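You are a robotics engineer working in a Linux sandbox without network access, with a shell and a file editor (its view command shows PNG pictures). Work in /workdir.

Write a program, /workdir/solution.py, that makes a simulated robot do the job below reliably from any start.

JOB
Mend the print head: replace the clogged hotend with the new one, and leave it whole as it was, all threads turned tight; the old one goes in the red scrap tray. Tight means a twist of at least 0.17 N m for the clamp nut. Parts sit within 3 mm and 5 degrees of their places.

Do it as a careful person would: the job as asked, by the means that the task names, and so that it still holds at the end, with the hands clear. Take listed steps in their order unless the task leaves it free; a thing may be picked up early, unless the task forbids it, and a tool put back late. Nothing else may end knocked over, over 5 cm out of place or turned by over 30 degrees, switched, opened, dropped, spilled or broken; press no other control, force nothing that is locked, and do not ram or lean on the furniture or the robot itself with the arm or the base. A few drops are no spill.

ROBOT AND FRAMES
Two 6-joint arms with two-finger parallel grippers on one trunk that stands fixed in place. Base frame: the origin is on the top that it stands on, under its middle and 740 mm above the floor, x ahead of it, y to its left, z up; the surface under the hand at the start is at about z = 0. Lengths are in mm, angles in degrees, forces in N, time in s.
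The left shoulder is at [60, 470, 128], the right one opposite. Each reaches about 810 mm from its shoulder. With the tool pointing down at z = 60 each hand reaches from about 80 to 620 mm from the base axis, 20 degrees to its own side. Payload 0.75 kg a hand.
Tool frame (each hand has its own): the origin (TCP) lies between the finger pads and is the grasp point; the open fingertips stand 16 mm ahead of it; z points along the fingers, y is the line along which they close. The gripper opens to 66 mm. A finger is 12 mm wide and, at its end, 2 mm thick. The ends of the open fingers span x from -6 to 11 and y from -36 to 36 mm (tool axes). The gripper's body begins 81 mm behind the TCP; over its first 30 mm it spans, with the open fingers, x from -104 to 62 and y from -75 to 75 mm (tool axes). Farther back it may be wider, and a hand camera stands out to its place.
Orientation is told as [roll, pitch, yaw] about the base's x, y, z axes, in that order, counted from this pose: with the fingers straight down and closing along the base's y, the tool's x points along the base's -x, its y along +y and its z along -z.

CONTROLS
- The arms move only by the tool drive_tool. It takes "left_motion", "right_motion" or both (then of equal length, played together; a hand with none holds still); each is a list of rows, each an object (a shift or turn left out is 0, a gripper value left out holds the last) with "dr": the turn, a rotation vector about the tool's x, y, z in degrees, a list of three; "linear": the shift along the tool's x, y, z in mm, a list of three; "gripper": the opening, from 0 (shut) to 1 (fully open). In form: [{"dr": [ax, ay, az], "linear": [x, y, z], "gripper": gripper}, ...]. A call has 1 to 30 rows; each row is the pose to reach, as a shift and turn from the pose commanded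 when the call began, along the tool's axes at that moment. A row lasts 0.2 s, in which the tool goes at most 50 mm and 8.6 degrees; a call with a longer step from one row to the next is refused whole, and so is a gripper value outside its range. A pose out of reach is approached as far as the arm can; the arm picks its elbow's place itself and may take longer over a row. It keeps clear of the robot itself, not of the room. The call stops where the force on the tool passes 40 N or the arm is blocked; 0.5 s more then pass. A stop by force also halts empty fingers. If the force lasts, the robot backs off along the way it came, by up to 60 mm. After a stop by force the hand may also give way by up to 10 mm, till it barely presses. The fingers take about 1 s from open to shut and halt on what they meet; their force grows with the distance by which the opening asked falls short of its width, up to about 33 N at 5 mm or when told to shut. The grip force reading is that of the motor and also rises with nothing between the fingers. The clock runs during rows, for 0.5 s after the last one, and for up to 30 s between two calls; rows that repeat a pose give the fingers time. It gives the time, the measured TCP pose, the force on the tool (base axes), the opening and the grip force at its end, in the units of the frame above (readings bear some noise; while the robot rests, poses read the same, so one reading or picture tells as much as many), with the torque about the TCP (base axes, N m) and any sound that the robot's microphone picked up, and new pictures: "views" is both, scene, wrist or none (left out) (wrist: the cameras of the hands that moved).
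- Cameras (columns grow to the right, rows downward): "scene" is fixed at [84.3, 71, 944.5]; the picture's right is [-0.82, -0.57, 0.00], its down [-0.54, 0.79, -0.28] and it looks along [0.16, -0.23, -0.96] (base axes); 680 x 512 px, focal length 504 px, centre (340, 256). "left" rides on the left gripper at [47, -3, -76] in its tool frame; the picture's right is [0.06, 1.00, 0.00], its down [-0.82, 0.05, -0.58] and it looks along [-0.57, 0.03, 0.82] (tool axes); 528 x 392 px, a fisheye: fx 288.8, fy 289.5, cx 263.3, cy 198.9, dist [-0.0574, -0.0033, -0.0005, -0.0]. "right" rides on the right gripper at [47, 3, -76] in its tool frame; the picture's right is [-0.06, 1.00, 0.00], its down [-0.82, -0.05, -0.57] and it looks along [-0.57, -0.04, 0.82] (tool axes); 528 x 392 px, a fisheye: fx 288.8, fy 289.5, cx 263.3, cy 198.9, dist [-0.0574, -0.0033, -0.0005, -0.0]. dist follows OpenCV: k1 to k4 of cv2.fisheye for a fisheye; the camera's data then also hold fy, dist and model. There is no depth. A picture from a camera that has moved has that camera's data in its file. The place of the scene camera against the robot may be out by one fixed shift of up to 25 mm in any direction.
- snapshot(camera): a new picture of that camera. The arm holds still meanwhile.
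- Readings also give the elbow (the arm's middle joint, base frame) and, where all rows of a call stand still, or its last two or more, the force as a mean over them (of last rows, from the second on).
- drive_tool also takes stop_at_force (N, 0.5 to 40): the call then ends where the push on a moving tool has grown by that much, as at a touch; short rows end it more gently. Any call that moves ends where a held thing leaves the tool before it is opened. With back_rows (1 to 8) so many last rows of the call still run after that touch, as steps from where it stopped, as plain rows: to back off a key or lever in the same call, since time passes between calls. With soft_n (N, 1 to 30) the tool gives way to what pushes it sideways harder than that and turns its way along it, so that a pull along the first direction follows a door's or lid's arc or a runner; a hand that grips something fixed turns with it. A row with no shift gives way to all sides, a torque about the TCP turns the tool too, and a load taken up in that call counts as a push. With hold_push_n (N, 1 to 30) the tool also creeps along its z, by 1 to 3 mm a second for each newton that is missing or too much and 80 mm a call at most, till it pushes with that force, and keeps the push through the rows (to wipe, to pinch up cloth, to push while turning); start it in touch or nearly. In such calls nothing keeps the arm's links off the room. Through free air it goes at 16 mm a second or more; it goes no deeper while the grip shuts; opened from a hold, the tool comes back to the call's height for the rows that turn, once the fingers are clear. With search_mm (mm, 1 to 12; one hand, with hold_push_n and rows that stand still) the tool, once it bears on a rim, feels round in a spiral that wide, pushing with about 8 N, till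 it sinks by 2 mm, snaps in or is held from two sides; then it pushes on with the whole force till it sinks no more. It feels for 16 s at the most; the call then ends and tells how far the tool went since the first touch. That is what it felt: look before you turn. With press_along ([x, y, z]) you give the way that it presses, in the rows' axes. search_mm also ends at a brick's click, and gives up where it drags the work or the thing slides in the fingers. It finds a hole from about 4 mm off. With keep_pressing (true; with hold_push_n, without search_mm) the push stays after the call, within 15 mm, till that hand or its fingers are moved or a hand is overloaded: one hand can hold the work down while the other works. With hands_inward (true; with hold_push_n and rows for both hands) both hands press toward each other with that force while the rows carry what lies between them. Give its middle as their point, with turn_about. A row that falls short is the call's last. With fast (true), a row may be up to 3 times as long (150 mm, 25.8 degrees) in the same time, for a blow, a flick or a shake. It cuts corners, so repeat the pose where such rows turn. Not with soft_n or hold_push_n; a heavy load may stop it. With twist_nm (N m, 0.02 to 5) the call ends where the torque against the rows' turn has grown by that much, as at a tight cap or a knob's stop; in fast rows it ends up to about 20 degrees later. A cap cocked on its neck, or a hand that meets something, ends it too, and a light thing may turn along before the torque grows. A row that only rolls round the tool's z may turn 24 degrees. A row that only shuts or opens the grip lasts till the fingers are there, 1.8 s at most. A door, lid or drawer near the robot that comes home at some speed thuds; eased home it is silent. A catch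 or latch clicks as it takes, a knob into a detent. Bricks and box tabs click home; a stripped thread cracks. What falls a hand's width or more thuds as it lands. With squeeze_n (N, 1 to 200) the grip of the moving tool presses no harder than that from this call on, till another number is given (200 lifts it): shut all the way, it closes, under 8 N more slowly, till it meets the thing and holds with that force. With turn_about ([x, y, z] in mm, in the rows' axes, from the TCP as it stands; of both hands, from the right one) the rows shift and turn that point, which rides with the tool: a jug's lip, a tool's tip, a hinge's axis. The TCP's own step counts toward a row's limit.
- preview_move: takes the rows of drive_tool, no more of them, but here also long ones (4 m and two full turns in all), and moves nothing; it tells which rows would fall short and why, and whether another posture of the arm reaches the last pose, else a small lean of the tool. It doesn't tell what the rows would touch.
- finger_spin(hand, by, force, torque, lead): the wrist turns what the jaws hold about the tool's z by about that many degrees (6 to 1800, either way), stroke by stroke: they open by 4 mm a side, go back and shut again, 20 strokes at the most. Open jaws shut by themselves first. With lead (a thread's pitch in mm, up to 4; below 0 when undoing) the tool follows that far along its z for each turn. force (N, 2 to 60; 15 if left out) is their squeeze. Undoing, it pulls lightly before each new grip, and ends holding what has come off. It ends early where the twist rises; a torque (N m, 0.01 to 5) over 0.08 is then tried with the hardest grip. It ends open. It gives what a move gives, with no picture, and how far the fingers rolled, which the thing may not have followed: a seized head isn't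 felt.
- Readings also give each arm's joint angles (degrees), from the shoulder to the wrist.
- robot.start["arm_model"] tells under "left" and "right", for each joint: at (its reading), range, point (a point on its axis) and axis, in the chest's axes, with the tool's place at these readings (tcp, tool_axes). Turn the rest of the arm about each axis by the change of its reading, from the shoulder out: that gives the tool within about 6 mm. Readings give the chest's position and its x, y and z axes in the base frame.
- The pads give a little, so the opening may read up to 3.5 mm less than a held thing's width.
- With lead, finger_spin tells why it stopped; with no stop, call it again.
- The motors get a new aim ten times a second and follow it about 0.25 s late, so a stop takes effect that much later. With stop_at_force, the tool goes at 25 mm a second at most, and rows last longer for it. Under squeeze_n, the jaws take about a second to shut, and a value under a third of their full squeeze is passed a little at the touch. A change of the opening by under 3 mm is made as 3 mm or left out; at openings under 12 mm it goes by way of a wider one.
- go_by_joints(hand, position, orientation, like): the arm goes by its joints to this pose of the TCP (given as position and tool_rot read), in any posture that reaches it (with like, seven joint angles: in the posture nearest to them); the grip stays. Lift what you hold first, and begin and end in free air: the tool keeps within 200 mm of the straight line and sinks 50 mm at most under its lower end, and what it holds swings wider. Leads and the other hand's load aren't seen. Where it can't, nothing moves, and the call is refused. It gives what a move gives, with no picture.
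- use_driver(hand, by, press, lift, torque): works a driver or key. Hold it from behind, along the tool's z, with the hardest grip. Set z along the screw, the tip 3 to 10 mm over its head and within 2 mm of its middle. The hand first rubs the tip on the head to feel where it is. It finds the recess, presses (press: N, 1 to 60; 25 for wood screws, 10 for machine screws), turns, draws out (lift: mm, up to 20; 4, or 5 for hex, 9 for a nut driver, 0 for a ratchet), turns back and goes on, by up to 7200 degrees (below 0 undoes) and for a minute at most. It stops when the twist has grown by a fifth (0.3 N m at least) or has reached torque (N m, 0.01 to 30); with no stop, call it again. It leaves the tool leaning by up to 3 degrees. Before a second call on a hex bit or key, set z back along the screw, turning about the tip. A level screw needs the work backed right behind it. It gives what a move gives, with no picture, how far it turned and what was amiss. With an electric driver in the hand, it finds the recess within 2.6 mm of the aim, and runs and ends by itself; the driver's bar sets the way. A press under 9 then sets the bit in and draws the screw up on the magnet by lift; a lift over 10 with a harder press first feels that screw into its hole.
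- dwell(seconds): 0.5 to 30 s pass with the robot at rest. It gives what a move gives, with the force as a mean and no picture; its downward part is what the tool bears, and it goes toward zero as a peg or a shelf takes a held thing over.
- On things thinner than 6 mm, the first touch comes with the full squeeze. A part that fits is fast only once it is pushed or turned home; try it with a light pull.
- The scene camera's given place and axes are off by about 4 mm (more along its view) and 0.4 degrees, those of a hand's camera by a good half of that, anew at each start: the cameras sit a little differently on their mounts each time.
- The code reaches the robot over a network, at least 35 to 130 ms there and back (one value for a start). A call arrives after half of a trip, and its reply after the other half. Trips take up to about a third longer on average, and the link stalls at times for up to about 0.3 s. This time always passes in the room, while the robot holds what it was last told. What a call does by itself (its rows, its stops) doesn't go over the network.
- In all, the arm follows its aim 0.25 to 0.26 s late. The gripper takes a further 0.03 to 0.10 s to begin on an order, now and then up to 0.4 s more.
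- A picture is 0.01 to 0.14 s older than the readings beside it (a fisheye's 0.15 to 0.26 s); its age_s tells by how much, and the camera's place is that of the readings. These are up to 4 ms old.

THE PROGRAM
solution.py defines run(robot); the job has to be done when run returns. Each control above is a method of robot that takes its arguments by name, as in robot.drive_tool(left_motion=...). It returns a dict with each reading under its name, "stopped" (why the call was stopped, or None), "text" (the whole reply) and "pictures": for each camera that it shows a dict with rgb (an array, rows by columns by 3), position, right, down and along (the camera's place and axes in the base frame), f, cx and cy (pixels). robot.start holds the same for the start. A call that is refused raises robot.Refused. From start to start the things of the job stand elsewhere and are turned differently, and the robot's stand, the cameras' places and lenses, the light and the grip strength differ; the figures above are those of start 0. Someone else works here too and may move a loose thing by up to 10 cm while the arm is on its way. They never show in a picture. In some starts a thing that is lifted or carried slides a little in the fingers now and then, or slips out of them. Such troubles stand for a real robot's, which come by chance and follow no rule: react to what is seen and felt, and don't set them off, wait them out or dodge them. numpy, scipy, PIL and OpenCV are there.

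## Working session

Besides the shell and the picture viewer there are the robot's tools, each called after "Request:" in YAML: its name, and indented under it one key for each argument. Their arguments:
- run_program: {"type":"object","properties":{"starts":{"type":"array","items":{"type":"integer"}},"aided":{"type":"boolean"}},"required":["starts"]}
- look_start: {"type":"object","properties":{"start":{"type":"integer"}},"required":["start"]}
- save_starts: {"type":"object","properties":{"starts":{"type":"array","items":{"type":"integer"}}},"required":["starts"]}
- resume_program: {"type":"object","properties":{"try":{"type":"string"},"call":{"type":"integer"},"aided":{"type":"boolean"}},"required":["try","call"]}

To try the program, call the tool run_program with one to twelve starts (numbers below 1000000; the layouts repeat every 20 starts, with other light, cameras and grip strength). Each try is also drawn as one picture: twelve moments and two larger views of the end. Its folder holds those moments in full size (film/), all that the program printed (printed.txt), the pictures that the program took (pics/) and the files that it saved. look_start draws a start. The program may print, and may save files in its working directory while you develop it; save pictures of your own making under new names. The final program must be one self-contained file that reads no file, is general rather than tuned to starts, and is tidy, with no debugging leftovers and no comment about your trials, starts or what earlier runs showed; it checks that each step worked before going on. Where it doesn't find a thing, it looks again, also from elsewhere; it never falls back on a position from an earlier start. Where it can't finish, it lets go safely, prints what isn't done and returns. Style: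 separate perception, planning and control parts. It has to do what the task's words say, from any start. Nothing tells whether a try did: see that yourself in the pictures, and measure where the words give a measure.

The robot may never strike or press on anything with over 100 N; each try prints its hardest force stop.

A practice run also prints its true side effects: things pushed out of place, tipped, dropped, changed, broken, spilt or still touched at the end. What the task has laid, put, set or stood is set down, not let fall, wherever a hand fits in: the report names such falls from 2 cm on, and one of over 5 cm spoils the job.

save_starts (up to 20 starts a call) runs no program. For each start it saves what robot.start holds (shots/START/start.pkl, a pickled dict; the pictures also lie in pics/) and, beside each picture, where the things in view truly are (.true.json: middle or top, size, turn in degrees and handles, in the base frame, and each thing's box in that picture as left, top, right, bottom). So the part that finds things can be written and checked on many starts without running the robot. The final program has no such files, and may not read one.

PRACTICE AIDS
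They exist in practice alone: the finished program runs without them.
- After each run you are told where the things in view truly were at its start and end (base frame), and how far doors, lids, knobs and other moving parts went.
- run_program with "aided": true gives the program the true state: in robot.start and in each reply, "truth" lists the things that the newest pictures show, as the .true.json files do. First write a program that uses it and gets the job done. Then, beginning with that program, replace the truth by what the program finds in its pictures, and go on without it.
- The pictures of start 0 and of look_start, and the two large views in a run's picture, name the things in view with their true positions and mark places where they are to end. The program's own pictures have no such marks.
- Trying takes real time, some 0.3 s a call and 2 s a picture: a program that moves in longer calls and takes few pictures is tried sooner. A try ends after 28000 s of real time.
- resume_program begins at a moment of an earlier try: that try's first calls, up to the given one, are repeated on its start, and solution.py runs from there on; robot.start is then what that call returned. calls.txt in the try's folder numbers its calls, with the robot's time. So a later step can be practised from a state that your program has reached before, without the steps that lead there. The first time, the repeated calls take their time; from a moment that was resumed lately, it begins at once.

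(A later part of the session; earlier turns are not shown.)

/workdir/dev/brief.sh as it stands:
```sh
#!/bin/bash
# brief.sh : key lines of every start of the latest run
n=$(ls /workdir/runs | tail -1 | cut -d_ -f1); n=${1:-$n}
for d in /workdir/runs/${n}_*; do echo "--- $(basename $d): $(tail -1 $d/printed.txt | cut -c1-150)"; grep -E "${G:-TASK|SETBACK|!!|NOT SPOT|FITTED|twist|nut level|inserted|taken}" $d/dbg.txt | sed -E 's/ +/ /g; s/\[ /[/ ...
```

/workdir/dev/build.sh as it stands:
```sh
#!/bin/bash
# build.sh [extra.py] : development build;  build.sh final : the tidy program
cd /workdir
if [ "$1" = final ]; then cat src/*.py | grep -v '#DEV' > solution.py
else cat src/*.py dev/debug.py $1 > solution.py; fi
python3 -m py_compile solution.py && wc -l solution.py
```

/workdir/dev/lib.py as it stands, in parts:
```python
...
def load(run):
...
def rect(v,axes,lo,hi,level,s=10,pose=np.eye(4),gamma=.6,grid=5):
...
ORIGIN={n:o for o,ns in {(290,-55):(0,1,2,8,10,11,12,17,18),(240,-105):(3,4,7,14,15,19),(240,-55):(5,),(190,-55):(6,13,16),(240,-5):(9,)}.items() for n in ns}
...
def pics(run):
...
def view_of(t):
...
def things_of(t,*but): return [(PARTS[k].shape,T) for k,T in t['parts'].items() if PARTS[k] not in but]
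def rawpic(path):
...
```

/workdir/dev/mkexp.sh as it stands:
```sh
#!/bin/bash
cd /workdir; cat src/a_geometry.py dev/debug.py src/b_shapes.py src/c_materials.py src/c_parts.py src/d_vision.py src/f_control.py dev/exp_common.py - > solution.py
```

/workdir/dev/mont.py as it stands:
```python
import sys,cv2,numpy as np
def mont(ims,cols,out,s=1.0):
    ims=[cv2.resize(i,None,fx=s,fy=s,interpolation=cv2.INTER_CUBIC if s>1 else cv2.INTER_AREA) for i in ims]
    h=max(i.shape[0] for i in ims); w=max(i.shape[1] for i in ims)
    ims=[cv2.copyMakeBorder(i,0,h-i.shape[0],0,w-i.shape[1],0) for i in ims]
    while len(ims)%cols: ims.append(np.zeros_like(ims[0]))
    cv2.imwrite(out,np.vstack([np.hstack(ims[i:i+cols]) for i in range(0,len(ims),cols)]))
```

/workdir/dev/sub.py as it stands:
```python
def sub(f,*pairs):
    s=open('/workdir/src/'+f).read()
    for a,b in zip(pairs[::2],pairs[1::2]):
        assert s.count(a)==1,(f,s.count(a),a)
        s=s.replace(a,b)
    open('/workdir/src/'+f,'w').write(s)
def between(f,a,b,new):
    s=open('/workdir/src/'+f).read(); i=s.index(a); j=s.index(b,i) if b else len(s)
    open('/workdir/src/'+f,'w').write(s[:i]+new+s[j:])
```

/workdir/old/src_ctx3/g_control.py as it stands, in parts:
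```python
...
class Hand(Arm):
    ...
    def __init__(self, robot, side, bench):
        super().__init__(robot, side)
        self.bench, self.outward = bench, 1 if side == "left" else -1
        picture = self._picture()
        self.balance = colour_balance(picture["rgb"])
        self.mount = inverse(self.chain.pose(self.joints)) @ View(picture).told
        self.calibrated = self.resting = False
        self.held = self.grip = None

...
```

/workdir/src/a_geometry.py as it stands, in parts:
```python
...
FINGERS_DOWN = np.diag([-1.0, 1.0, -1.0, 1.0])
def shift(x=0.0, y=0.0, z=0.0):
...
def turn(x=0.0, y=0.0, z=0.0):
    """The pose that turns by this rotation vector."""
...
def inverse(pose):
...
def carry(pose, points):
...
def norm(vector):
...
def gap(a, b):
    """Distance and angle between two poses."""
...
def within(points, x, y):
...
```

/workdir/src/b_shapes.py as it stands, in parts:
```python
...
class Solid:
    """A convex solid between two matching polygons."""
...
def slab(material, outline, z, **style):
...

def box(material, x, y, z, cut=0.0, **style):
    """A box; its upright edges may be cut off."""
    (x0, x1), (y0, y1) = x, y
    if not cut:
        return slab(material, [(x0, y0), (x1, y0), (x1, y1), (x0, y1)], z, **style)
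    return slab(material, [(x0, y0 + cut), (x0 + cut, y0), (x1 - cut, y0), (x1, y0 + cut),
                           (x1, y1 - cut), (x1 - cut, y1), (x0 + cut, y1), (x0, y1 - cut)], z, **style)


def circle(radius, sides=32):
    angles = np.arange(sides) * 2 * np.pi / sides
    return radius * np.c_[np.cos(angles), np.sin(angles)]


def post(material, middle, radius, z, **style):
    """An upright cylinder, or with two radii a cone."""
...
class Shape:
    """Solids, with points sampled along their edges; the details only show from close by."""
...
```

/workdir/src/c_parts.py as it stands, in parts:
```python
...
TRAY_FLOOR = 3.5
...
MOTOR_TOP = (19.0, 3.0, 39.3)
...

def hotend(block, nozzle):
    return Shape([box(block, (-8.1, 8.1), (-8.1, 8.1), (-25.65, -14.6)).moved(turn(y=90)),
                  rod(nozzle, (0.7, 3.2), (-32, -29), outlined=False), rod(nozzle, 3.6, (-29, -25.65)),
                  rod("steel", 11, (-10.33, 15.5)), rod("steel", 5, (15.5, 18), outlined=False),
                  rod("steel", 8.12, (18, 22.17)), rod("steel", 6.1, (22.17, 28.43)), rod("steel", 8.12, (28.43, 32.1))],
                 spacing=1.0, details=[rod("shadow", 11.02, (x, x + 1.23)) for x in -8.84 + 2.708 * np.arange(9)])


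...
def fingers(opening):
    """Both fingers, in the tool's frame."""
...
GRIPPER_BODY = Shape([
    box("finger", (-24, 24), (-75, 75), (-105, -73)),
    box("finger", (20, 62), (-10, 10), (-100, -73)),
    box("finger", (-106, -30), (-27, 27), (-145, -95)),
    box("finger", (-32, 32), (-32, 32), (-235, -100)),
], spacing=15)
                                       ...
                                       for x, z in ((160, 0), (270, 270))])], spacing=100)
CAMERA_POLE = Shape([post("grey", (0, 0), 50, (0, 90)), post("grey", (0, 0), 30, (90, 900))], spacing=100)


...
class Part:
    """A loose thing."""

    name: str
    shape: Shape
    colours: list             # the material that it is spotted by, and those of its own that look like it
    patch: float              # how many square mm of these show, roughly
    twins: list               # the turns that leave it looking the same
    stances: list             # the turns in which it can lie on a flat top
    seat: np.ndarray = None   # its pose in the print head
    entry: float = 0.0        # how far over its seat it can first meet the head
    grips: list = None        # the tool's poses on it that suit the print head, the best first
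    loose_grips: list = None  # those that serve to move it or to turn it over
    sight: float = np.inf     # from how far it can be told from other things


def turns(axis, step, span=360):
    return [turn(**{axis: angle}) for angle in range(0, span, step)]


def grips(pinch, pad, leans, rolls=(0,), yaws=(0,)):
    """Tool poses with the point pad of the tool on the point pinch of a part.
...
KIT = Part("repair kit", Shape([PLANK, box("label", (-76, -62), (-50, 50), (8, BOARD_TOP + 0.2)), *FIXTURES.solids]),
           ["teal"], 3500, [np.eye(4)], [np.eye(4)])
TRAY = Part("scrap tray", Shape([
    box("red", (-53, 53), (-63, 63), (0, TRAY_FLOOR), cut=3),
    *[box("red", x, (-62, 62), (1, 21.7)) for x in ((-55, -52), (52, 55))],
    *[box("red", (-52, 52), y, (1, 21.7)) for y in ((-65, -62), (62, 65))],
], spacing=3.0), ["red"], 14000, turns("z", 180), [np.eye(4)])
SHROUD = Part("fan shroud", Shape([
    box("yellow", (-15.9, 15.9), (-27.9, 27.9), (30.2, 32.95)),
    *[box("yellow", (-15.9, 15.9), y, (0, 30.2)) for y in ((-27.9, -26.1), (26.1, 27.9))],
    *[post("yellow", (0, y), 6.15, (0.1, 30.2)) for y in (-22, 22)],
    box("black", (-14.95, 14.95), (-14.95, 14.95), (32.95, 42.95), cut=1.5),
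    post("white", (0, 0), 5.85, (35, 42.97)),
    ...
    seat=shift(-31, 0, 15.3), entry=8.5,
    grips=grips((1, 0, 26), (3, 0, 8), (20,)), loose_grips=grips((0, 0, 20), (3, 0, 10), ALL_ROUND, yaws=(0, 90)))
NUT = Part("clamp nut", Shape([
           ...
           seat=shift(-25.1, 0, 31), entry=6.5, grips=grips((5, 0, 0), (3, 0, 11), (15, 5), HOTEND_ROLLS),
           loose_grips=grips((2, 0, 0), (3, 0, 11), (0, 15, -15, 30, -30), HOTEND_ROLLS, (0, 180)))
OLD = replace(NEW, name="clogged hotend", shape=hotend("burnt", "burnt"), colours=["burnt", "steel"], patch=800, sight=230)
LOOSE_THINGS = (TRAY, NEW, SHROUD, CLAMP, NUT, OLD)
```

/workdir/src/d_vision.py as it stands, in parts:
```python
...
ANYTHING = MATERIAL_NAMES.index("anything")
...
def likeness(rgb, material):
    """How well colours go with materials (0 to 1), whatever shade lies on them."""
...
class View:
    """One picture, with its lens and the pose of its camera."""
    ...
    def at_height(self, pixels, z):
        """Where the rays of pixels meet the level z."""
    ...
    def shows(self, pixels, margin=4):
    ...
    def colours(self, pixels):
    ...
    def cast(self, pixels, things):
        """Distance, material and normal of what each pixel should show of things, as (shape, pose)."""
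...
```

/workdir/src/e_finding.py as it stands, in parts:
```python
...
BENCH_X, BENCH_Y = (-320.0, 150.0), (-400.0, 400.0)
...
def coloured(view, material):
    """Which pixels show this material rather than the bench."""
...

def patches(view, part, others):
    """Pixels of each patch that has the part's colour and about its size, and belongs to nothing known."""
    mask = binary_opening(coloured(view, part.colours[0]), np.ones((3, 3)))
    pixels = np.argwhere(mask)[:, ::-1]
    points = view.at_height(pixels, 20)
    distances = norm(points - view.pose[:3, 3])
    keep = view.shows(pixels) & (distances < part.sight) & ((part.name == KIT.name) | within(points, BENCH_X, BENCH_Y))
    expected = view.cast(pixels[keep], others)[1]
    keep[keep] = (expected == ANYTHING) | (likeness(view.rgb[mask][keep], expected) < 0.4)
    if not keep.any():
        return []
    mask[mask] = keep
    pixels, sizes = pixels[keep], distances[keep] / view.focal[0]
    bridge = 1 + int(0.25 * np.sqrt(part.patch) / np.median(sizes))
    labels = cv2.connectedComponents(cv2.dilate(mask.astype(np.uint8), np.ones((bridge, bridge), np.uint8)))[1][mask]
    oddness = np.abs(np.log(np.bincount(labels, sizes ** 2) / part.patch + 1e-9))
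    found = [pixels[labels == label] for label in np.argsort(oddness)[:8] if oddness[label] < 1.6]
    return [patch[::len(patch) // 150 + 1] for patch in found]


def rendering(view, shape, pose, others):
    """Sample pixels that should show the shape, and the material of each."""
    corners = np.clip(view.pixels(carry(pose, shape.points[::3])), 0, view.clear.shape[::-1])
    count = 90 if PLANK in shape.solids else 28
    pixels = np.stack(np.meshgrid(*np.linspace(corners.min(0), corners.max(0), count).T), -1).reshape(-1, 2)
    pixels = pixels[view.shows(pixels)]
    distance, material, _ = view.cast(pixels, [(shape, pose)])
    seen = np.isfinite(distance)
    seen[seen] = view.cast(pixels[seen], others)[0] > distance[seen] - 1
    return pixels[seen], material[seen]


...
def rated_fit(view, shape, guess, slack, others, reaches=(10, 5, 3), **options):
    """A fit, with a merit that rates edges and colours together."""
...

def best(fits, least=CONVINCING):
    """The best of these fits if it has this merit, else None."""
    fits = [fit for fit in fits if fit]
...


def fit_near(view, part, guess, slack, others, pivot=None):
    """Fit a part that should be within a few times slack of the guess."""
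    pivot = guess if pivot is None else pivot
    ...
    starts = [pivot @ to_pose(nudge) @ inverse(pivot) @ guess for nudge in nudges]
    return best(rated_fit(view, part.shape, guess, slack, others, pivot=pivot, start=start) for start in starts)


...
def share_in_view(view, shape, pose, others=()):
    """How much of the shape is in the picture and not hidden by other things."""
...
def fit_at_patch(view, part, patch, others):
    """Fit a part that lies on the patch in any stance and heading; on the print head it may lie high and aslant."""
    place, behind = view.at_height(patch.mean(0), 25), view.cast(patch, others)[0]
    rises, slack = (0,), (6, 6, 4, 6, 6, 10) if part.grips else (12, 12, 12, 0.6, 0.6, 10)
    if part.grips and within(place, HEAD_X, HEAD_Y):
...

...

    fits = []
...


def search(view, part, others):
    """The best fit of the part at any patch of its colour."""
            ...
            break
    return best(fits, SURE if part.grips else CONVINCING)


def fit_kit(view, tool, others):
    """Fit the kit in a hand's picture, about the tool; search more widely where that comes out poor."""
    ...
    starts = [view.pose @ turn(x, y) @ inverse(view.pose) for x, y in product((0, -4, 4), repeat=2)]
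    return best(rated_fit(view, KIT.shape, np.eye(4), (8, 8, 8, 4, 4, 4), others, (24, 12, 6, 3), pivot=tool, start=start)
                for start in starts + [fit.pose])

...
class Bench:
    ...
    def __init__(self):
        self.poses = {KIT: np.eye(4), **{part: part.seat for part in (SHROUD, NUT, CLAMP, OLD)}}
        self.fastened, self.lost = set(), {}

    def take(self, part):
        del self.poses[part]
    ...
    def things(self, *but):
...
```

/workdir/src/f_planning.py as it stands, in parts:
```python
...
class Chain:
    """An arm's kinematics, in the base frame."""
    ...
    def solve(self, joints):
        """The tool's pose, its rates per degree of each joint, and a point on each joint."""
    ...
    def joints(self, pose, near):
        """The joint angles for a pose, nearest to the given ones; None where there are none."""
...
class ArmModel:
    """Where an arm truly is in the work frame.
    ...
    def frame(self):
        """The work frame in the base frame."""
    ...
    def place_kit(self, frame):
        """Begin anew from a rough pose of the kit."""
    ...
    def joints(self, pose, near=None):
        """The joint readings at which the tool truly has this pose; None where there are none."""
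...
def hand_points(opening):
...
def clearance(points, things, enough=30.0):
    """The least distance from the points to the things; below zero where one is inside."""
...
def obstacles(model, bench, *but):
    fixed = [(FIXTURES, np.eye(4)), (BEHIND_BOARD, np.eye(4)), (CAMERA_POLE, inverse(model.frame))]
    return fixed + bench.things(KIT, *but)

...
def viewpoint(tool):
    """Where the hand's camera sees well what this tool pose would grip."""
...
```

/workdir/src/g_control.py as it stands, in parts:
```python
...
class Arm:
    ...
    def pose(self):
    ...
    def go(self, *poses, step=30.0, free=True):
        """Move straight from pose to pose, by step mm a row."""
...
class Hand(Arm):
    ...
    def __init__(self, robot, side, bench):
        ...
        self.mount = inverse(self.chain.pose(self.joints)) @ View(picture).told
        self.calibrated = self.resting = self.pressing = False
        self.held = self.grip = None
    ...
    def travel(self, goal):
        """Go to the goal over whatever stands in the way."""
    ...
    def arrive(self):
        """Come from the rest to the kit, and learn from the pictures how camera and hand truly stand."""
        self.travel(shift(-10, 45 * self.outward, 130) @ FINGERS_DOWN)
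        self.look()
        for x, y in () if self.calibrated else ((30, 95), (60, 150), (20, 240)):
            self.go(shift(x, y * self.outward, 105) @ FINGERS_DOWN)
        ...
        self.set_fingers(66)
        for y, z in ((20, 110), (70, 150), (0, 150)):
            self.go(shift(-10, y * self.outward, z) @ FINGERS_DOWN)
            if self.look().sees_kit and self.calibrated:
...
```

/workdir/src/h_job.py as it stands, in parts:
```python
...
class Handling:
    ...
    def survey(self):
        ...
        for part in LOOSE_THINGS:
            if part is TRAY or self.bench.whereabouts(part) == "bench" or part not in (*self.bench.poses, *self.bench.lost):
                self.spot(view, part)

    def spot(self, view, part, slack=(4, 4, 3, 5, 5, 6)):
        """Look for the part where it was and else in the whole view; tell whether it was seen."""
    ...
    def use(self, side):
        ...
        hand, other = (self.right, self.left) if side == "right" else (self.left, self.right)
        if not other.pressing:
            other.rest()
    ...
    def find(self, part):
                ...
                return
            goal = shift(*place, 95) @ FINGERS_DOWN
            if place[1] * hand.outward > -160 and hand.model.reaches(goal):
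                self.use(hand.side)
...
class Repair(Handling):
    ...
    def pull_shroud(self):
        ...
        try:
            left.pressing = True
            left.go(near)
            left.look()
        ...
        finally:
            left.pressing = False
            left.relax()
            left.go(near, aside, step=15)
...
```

View /workdir/runs/027_start13/film.png

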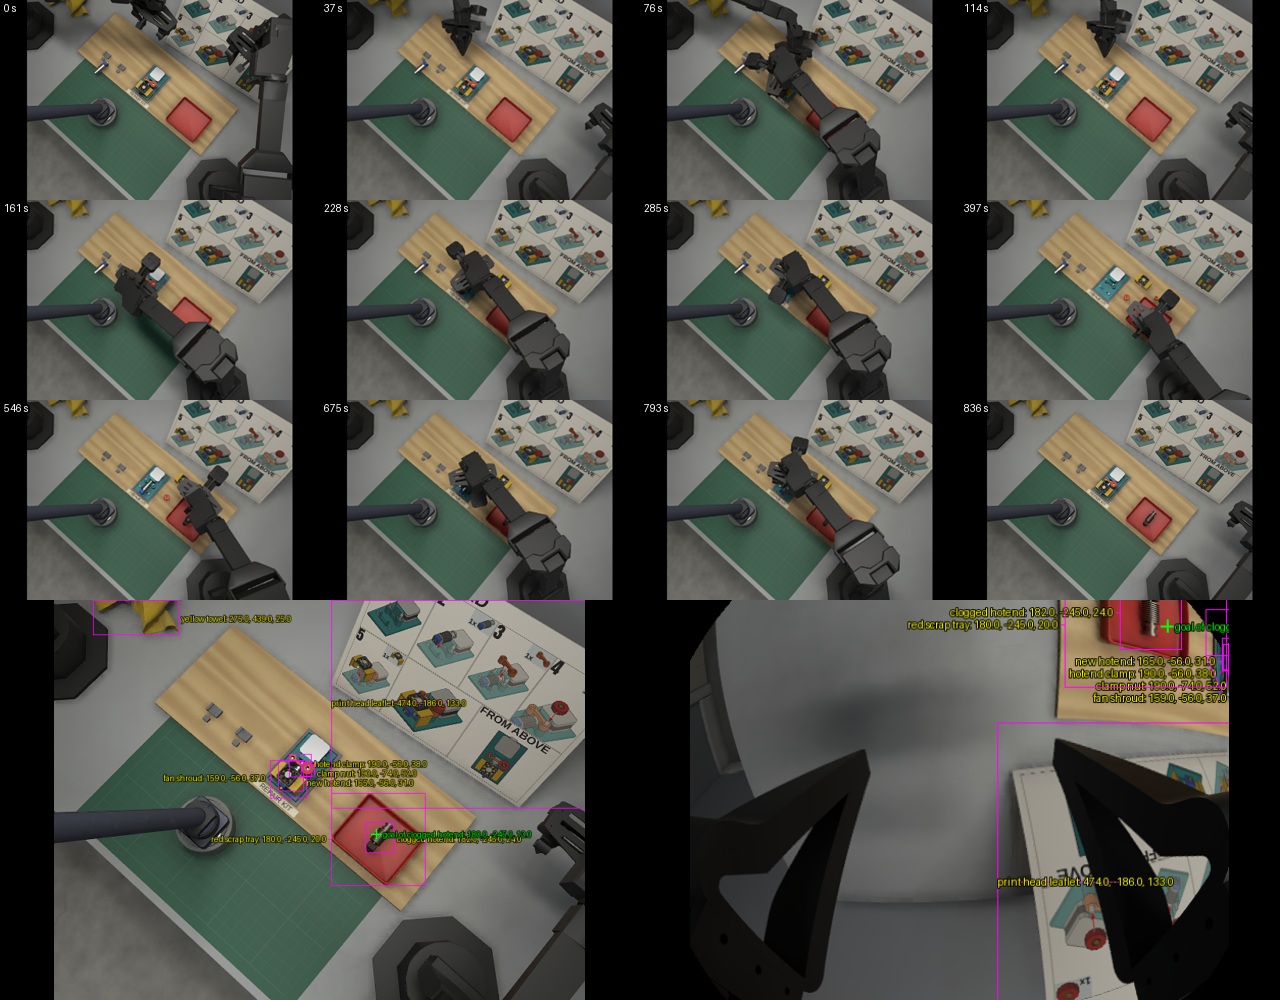

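```bash
cd /workdir && cat > /tmp/t.py <<'EOF'
exec(open('/workdir/dev/lib.py').read())
tip=(3.7,0,16); press = shift(*MOTOR_TOP) @ turn(z=45) @ turn(y=48) @ turn(z=-45) @ FINGERS_DOWN @ inverse(shift(*tip))
L=[(GRIPPER_BODY,press),(fingers(0),press)]
for n in (13,4,0):
    st=pickle.load(open(f'shots/{n}/start.pkl','rb')); m=ArmModel(st,'right'); m.place_kit(shift(*ORIGIN[n]))
    for lean in (20,15,10):
        g=SHROUD.seat@grips((1,0,26),(3,0,8),(lean,))[0]; s=f'{n} lean {lean}:'
        for T in (g,g@shift(z=-26),shift(z=16)@g,viewpoint(g),shift(z=15)@viewpoint(g),shift(-10,-45,130)@FINGERS_DOWN,shift(30,-95,105)@FINGERS_DOWN,shift(-10,-20,110)@FINGERS_DOWN,shift(-10,0,150)@FINGERS_DOWN):
            q=m.joints(T); pts=m.chain.solve(q)[2]; e,_,w=pts[2:5]
            s+='  %.0f/%.0f/%.0f'%(norm(np.linspace(e,w,20)[:,:2]).min(), norm(carry(m.frame@T,hand_points(66))[:,:2]).min(), clearance(carry(T,hand_points(66)),L,99))
        print(s)
print(m.chain.points, st['arm_model']['right']['tcp'])
for n in (0,5,100,105,113): 
    st=pickle.load(open(f'shots/{n}/start.pkl','rb')); print(Chain(st,'right').points[0],Chain(st,'left').points[0])
st=pickle.load(open(f'shots/13/start.pkl','rb')); p=rawpic('runs/027_start13/pics/'+sorted(f for f in os.listdir('runs/027_start13/pics') if 'scene.json' in f)[1][:-5]); v=View(p)
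mont([rect(v,(0,1),(-120,-120),(120,120),100,s=3,grid=20),rect(v,(0,1),(-80,-520),(220,-280),10,s=3,grid=20)],2,'view/a.png')
EOF
python3 /tmp/t.py
```

```text
13 lean 20:  107/55/31  100/47/34  107/55/26  95/42/40  95/42/41  206/148/39  266/208/18  195/135/13  188/126/22
13 lean 15:  122/73/21  116/66/30  122/73/22  110/59/37  110/59/39  206/148/39  266/208/18  195/135/13  188/126/22
13 lean 10:  138/92/10  134/88/27  138/92/18  125/78/39  125/78/43  206/148/39  266/208/18  195/135/13  188/126/22
4 lean 20:  176/124/31  169/116/34  176/124/26  165/112/40  165/112/41  275/217/39  336/275/18  262/204/13  253/193/22
4 lean 15:  191/140/21  185/134/30  191/140/22  179/128/37  179/128/39  275/217/39  336/275/18  262/204/13  253/193/22
4 lean 10:  206/157/10  202/153/27  206/157/18  193/144/39  193/144/43  275/217/39  336/275/18  262/204/13  253/193/22
0 lean 20:  200/151/31  191/143/34  200/151/26  186/137/40  186/137/41  292/236/39  343/294/18  281/227/13  273/223/22
0 lean 15:  216/171/21  209/164/30  216/171/22  202/156/37  202/156/39  292/236/39  343/294/18  281/227/13  273/223/22
0 lean 10:  231/189/10  227/184/27  231/189/18  218/174/39  218/174/43  292/236/39  343/294/18  281/227/13  273/223/22
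[[  60.  -470.    79.9]
 [  60.  -470.   127.9]
 [  99.3 -424.5  427.8]
 [ 223.9 -280.1  487.9]
 [ 286.2 -207.9  518. ]
 [ 285.2 -209.   413.3]] [284.2, -210.1, 190.4]
[  60.  -470.    79.9] [ 60.  470.   79.9]
[  59.8 -470.    79.9] [ 59.8 470.   79.9]
[  60.  -469.8   80. ] [ 60.  470.2  80. ]
[  60.1 -470.    79.8] [ 60.1 470.   79.8]
[  60.  -470.1   80. ] [ 60.  469.9  80. ]
```

View /workdir/view/a.png

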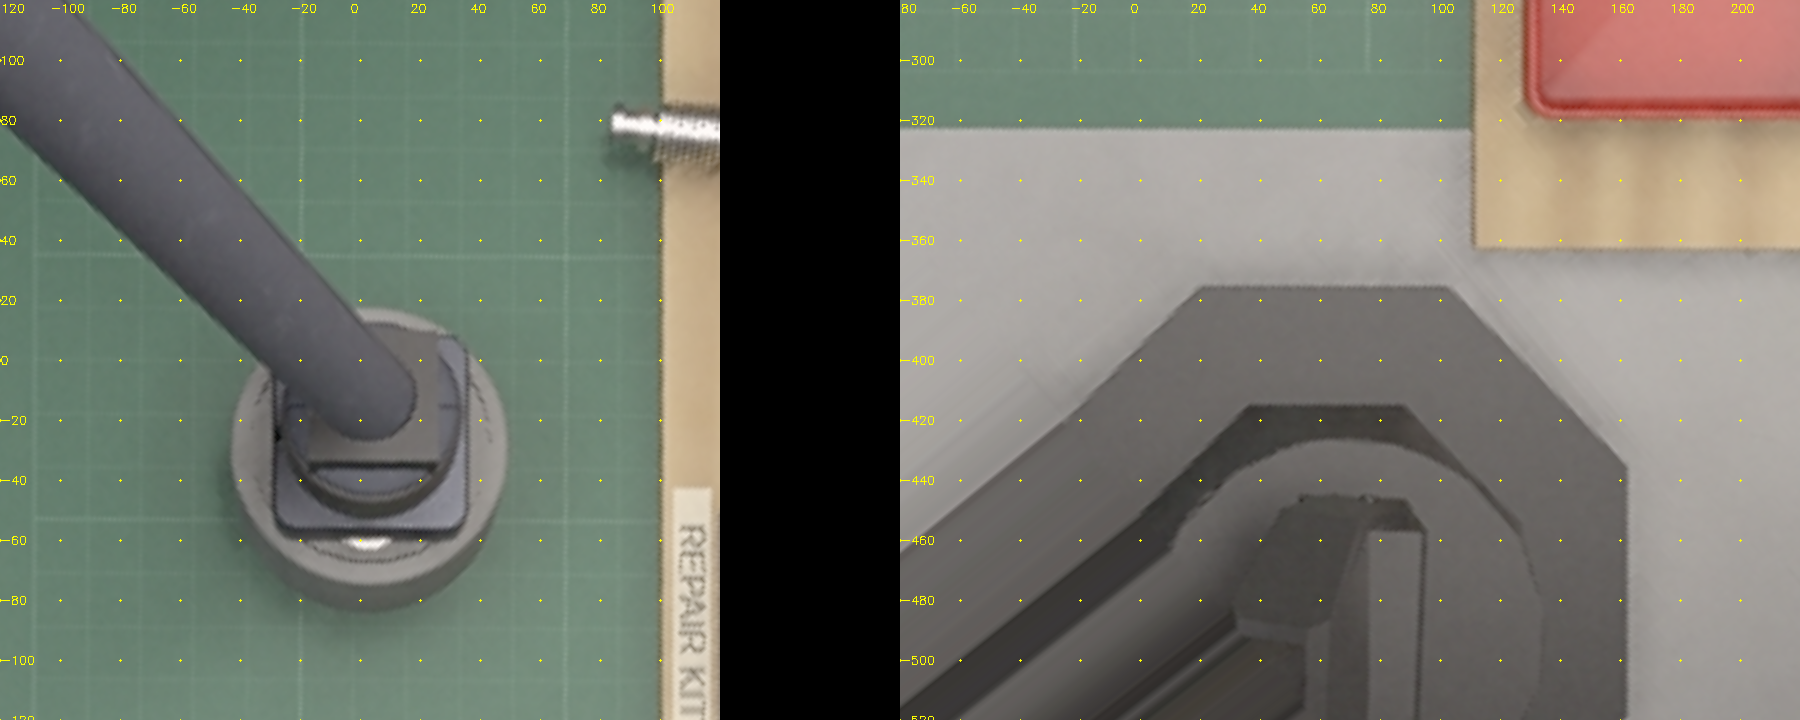

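```bash
cd /workdir && cat > /tmp/t.py <<'EOF'
exec(open('/workdir/dev/lib.py').read())
def tray(a,b,cut,inset,wall,h):
    def ring(d,z): return box('red',(d-a,a-d),(d-b,b-d),(z,z+1),cut=max(cut-0.6*d,0.5)).corners[:8]
    rings=np.array([ring(inset,0),ring(inset+wall,0),ring(0,h),ring(wall,h)])
    walls=[Solid('red',*[[rings[k,i-1],rings[k,i],rings[k+1,i],rings[k+1,i-1]] for k in (0,2)]) for i in range(8)]
    return Shape([Solid('red',ring(inset+1,0),ring(inset+1,TRAY_FLOOR),outlined=False),*walls],spacing=3.0)
V=[]
for r in ('027_start6','027_start13','027_start1','026_start0'):
    P=pics(r); n=0
    for i,t in enumerate(P[:45]):
        if 'scrap tray' not in t['parts']: continue
        v=view_of(t); T=shift(-10,-190,9.3)
        if share_in_view(v,TRAY.shape,T,things_of(t,TRAY))>0.55 and n<5: V.append((v,things_of(t,TRAY))); n+=1
def ev(sh): 
    F=[rated_fit(v,sh,shift(-10,-190,9.3),(4,4,1,.5,.5,2),o,(5,3)) for v,o in V]; return np.array([f.merit for f in F]),np.mean([f.pose[:3,3] for f in F],0),np.mean([f.support for f in F])
print(len(V),*ev(TRAY.shape))
p=np.array([55,65,4,1.5,3,21.7]); b=ev(tray(*p))
for step in (1,0.5):
  for k in range(6):
    for s in (step,-step):
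        while True:
            q=p.copy(); q[k]+=s; e=ev(tray(*q))
            if e[0].mean()>b[0].mean()+1e-3: p,b=q,e
            else: break
  print(p,*b,flush=True)
EOF
python3 /tmp/t.py
```

```text
20 [0.56 0.52 0.45 0.42 0.54 0.59 0.34 0.4  0.51 0.6  0.45 0.47 0.5  0.45 0.37 0.48 0.43 0.46 0.49 0.48] [ -10.25 -191.17    8.76] 38.0180233083367
[55.  64.   4.   1.5  1.  21.7] [0.53 0.56 0.54 0.49 0.62 0.58 0.53 0.54 0.55 0.61 0.5  0.62 0.62 0.54 0.58 0.59 0.43 0.62 0.55 0.54] [ -10.56 -189.98    9.1 ] 46.98245028994624
[55.  64.5  4.   2.   0.5 22.2] [0.55 0.57 0.61 0.52 0.6  0.57 0.53 0.56 0.55 0.6  0.51 0.63 0.62 0.56 0.57 0.61 0.54 0.63 0.62 0.58] [ -10.64 -189.62    8.91] 60.181081856277764
```

```bash
cd /workdir && cat > /tmp/e.py <<'EOF'
exec(open('/workdir/dev/sub.py').read())
between('b_shapes.py','def box(','def circle(','''def oblong(x, y, cut=0.0):
    """A rectangle's outline; its corners may be cut off."""
    (x0, x1), (y0, y1) = x, y
    if not cut:
        return [(x0, y0), (x1, y0), (x1, y1), (x0, y1)]
    return [(x0, y0 + cut), (x0 + cut, y0), (x1 - cut, y0), (x1, y0 + cut),
            (x1, y1 - cut), (x1 - cut, y1), (x0 + cut, y1), (x0, y1 - cut)]


def box(material, x, y, z, cut=0.0, **style):
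    return slab(material, oblong(x, y, cut), z, **style)


''')
between('c_parts.py','TRAY = Part(','SHROUD = Part(','''TRAY = Part("scrap tray", tray(), ["red"], 14000, turns("z", 180), [np.eye(4)])
''')
sub('c_parts.py','def hotend(block','''def tray():
    rings = np.array([[(x, y, z) for x, y in oblong((inset - 55, 55 - inset), (inset - 65, 65 - inset), cut=4)]
                      for z, inset in ((0, 2), (0, 3.5), (22, 0), (22, 1.5))])
    walls = [Solid("red", *[[*rings[k, [i - 1, i]], *rings[k + 1, [i, i - 1]]] for k in (0, 2)]) for i in range(8)]
    return Shape([slab("red", rings[1, :, :2], (0, TRAY_FLOOR), outlined=False), *walls], spacing=3.0)


def hotend(block''',
'''CAMERA_POLE = Shape([post("grey", (0, 0), 50, (0, 90)), post("grey", (0, 0), 30, (90, 900))], spacing=100)
''','''ROBOT_STAND = Shape([post("grey", (0, 0), 52, (0, 100)), post("grey", (0, 0), 30, (100, 800)),
                     *[post("grey", (60, y), radius, (0, top)) for y in (-470, 470) for radius, top in ((120, 25), (90, 250))]],
                    spacing=100)
''','grips=grips((1, 0, 26), (3, 0, 8), (20,))','grips=grips((1, 0, 26), (3, 0, 8), (17, 13))','sight=230','sight=180',
'''    box("finger", (-32, 32), (-32, 32), (-235, -100)),''','''    box("finger", (-32, 32), (-32, 32), (-250, -100)),''')
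sub('d_vision.py','> 1.7:','> 1.5:')
between('e_finding.py','def patches(','def rendering(','''def patches(view, part, others):
    """Pixels of each patch that has the part's colour and about its size, and belongs to nothing known."""
    mask = binary_opening(coloured(view, part.colours[0]), np.ones((3, 3)))
    pixels = np.argwhere(mask)[:, ::-1]
    expected = view.cast(pixels, others)[1]
    keep = view.shows(pixels) & ((expected == ANYTHING) | (likeness(view.rgb[mask], expected) < 0.4))
    if not keep.any():
        return []
    mask[mask] = keep
    points = view.at_height(pixels[keep], 20)
    distances = norm(points - view.pose[:3, 3])
    possible = (distances < part.sight) & ((part.name == KIT.name) | within(points, BENCH_X, BENCH_Y))
    bridge = 1 + int(0.22 * np.sqrt(part.patch) * view.focal[0] / view.pose[2, 3])
    labels = cv2.connectedComponents(cv2.dilate(mask.astype(np.uint8), np.ones((bridge, bridge), np.uint8)))[1][mask]
    oddness = np.abs(np.log(np.bincount(labels, (distances / view.focal[0]) ** 2) / part.patch + 1e-9))
    found = [pixels[keep][labels == label] for label in np.argsort(oddness)
             if oddness[label] < 1.6 and possible[labels == label].mean() > 0.6]
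    return [patch[::len(patch) // 150 + 1] for patch in found[:8]]


''')
sub('e_finding.py','''        self.fastened, self.lost = set(), {}
''','''        self.fastened, self.lost = set(), {}
        self.helping_hand = []
''')
sub('f_planning.py','''(CAMERA_POLE, inverse(model.frame))]
    return fixed + bench.things''','''(ROBOT_STAND, inverse(model.frame))]
    return fixed + bench.helping_hand + bench.things''')
sub('g_control.py','self.calibrated = self.resting = self.pressing = False','self.calibrated = self.resting = False',
'((30, 95), (60, 150), (20, 240))','((15, 105), (50, 180), (20, 240))',
'''        for y, z in ((20, 110), (70, 150), (0, 150)):
            self.go(shift(-10, y''','''        for y, z in ((35, 110), (70, 150), (20, 150)):
            self.go(shift(-25, y''','self.travel(shift(-10, 45 * self.outward, 130)','self.travel(shift(-20, 50 * self.outward, 130)')
between('h_job.py','    def spot(','        if fit:\n','''    def spot(self, view, part, slack=None):
        """Look for the part where it was and, in doubt, in the whole view; tell whether it was seen."""
        others = self.bench.things(part) + [(ROBOT_STAND, inverse(self.right.model.frame))]
        guess = self.bench.poses.get(part)
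        fit = sighting(view, part, guess, slack or part.slack, others, doubted=part in self.bench.lost)
''')
sub('e_finding.py','def fit_kit(','''def sighting(view, part, guess, slack, others, doubted):
    """The part's fit near the guess; one elsewhere has to be much better to count."""
    near = guess is not None and fit_near(view, part, guess, slack, others)
    if near and near.merit > 0.33 and not doubted:
        return near
    found = search(view, part, others)
    if near and found and gap(near.pose, found.pose)[0] > 45 and found.merit < 1.7 * near.merit:
        return near
    return best([near, found])


def fit_kit(''')
sub('c_parts.py','''    sight: float = np.inf ''','''    slack: tuple = (4, 4, 3, 5, 5, 6)  # how far it may be from where it is expected, along and about its axes
    sight: float = np.inf ''','14000, turns("z", 180), [np.eye(4)])','14000, turns("z", 180), [np.eye(4)], slack=(8, 8, 1.5, 0.5, 0.5, 6))',
'HOTEND_ROLLS, (0, 180)))','HOTEND_ROLLS, (0, 180)),\n           slack=(4, 4, 3, 25, 5, 6))')
sub('e_finding.py','else (12, 12, 12, 0.6, 0.6, 10)','else (12, 12, 2 if part is TRAY else 12, 0.6, 0.6, 10)')
sub('h_job.py','if not other.pressing:','if not self.bench.helping_hand:',
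'            left.pressing = True\n','            self.bench.helping_hand = [(GRIPPER_BODY, press), (fingers(0), press)]\n',
'            left.pressing = False\n','            self.bench.helping_hand = []\n',
'''            goal = shift(*place, 95) @ FINGERS_DOWN
''','''            goal = shift(*place, 90 if norm(place) < 130 else 75) @ FINGERS_DOWN
''',
'''or part not in (*self.bench.poses, *self.bench.lost):
                self.spot(view, part)''','''or part not in (*self.bench.poses, *self.bench.lost):
                if part.sight > view.pose[2, 3]:
                    self.spot(view, part)''')
EOF
python3 /tmp/e.py; cat > dev/t_old.py <<'EOF'
exec(open('/workdir/dev/lib.py').read())
CONVINCING=0.12
best.__defaults__=(0.12,)
for run in sys.argv[1:]:
    P=pics(run); o=ORIGIN[int(run.split('start')[1])%20]; out=[]
    for i,t in enumerate(P[:100]):
        if t['side']=='scene' or (i%3 and not 29<i<46) or (t.get('held') and t['held'][0]==OLD.name): continue
        v=view_of(t); oth=things_of(t,OLD)+[(ROBOT_STAND,shift(-o[0],-o[1]))]
        fs=[f for f in (fit_at_patch(v,OLD,px,oth) for px in patches(v,OLD,oth)) if f]
        out+=[f'{i}:{f.merit:.2f}(%d,%d,%d)'%tuple(f.pose[:3,3]) for f in fs]
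    print(run,*out,flush=True)
EOF
(python3 dev/t_old.py 027_start6 > /tmp/a.txt & python3 dev/t_old.py 027_start1 027_start13 > /tmp/b.txt; wait; cat /tmp/a.txt /tmp/b.txt)
```

```text
027_start6 9:0.38(-25,0,30) 12:0.48(-24,1,27) 15:0.62(-25,-1,31) 18:0.63(-25,-1,31) 21:0.66(-28,0,26) 24:0.62(-24,0,29) 27:0.55(-25,0,30) 30:0.51(-24,0,30) 31:0.52(-25,0,30) 34:0.29(-5,-196,21) 42:0.14(-112,-271,12) 43:0.19(-97,-270,7) 44:0.16(-119,-270,8) 45:0.16(-100,-292,7) 72:0.17(-7,-194,24)
027_start1 9:0.48(-24,1,29) 12:0.60(-24,2,28) 15:0.65(-26,0,28) 18:0.68(-26,0,28) 24:0.51(-25,0,31) 27:0.64(-25,0,31) 30:0.60(-24,0,29) 31:0.57(-25,0,30) 34:0.37(-5,-193,19) 54:0.22(-5,-195,21)
027_start13 15:0.13(-43,0,53) 21:0.59(-24,2,28) 24:0.67(-25,0,30) 27:0.69(-25,0,30) 30:0.70(-25,0,29) 31:0.63(-24,0,30) 32:0.61(-24,0,30) 33:0.61(-24,0,29) 34:0.60(-25,0,31) 35:0.68(-25,0,31) 38:0.64(-25,0,29) 39:0.65(-25,0,30) 42:0.35(-6,-189,22) 51:0.17(-14,5,50) 57:0.14(-14,2,49) 63:0.17(-15,0,52) 78:0.29(-8,-191,24)
```

```bash
cd /workdir && cat > /tmp/e.py <<'EOF'
exec(open('/workdir/dev/sub.py').read())
between('c_parts.py','    name: str','def turns(','''    name: str
    shape: Shape
    colours: list                      # the material that it is spotted by, and those of its own that look like it
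    patch: float                       # how many square mm of these show, roughly
    twins: list                        # the turns that leave it looking the same
    stances: list                      # the turns in which it can lie on a flat top
    seat: np.ndarray = None            # its pose in the print head
    entry: float = 0.0                 # how far over its seat it can first meet the head
    grips: list = None                 # the tool's poses on it that suit the print head, the best first
    loose_grips: list = None           # those that serve to move it or to turn it over
    slack: tuple = (4, 4, 3, 5, 5, 6)  # how far it may be from where it is expected, along and about its axes
    sight: float = np.inf              # from how far it can be told from other things
    clarity: float = 1.0               # how well it stands out in a picture


''')
sub('c_parts.py','patch=800, sight=180)','patch=800,\n              sight=180, clarity=0.78)')
sub('e_finding.py','def best(fits, least=CONVINCING):','def best(fits, least=0.0):',
'''    return best(rated_fit(view, part.shape, guess, slack, others, pivot=pivot, start=start) for start in starts)''',
'''    fits = (rated_fit(view, part.shape, guess, slack, others, pivot=pivot, start=start) for start in starts)
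    return best(fits, CONVINCING * part.clarity)''',
'SURE if part.grips else CONVINCING)','SURE * part.clarity)',
'''    return best(rated_fit(view, KIT.shape, np.eye(4), (8, 8, 8, 4, 4, 4), others, (24, 12, 6, 3), pivot=tool, start=start)
                for start in starts + [fit.pose])''','''    fits = (rated_fit(view, KIT.shape, np.eye(4), (8, 8, 8, 4, 4, 4), others, (24, 12, 6, 3), pivot=tool, start=start)
            for start in starts + [fit.pose])
    return best(fits, CONVINCING)''')
EOF
python3 /tmp/e.py; (python3 dev/t_scene2.py 17 104 109 & python3 dev/t_scene2.py 114 14 0; wait); dev/build.sh; sed -i 's/G:-TASK|SETBACK|!!|NOT SPOT|FITTED|twist|nut level|inserted|taken/G:-SETBACK|!!.*(passed|left the|block|thud|crack)|FITTED|twist|SLID|taken/' dev/brief.sh
```

```text
17 kit 0.45 rank 1 [ 2. -8.] scrap tray NONE new hotend 0.52 [-27. 226.  20.] 8s
114 kit 0.53 rank 1 [-10. -11.] scrap tray 0.47 [ -11. -189.    8.] new hotend 0.51 [-21. 197.  19.] 8s
104 kit 0.45 rank 1 [-15.   3.] scrap tray NONE new hotend 0.43 [-47. 161.  19.] 8s
14 kit 0.51 rank 1 [-16.  -0.] scrap tray 0.47 [ -11. -191.    9.] new hotend 0.53 [-22. 202.  19.] 8s
109 kit 0.56 rank 1 [ 10. -11.] scrap tray 0.47 [ -10. -190.    9.] new hotend 0.56 [-50. 215.  20.] 8s
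0 kit 0.38 rank 1 [  5. -11.] scrap tray 0.58 [ -12. -190.    9.] new hotend 0.49 [-114.  128.   11.] 11s
1896 solution.py
```

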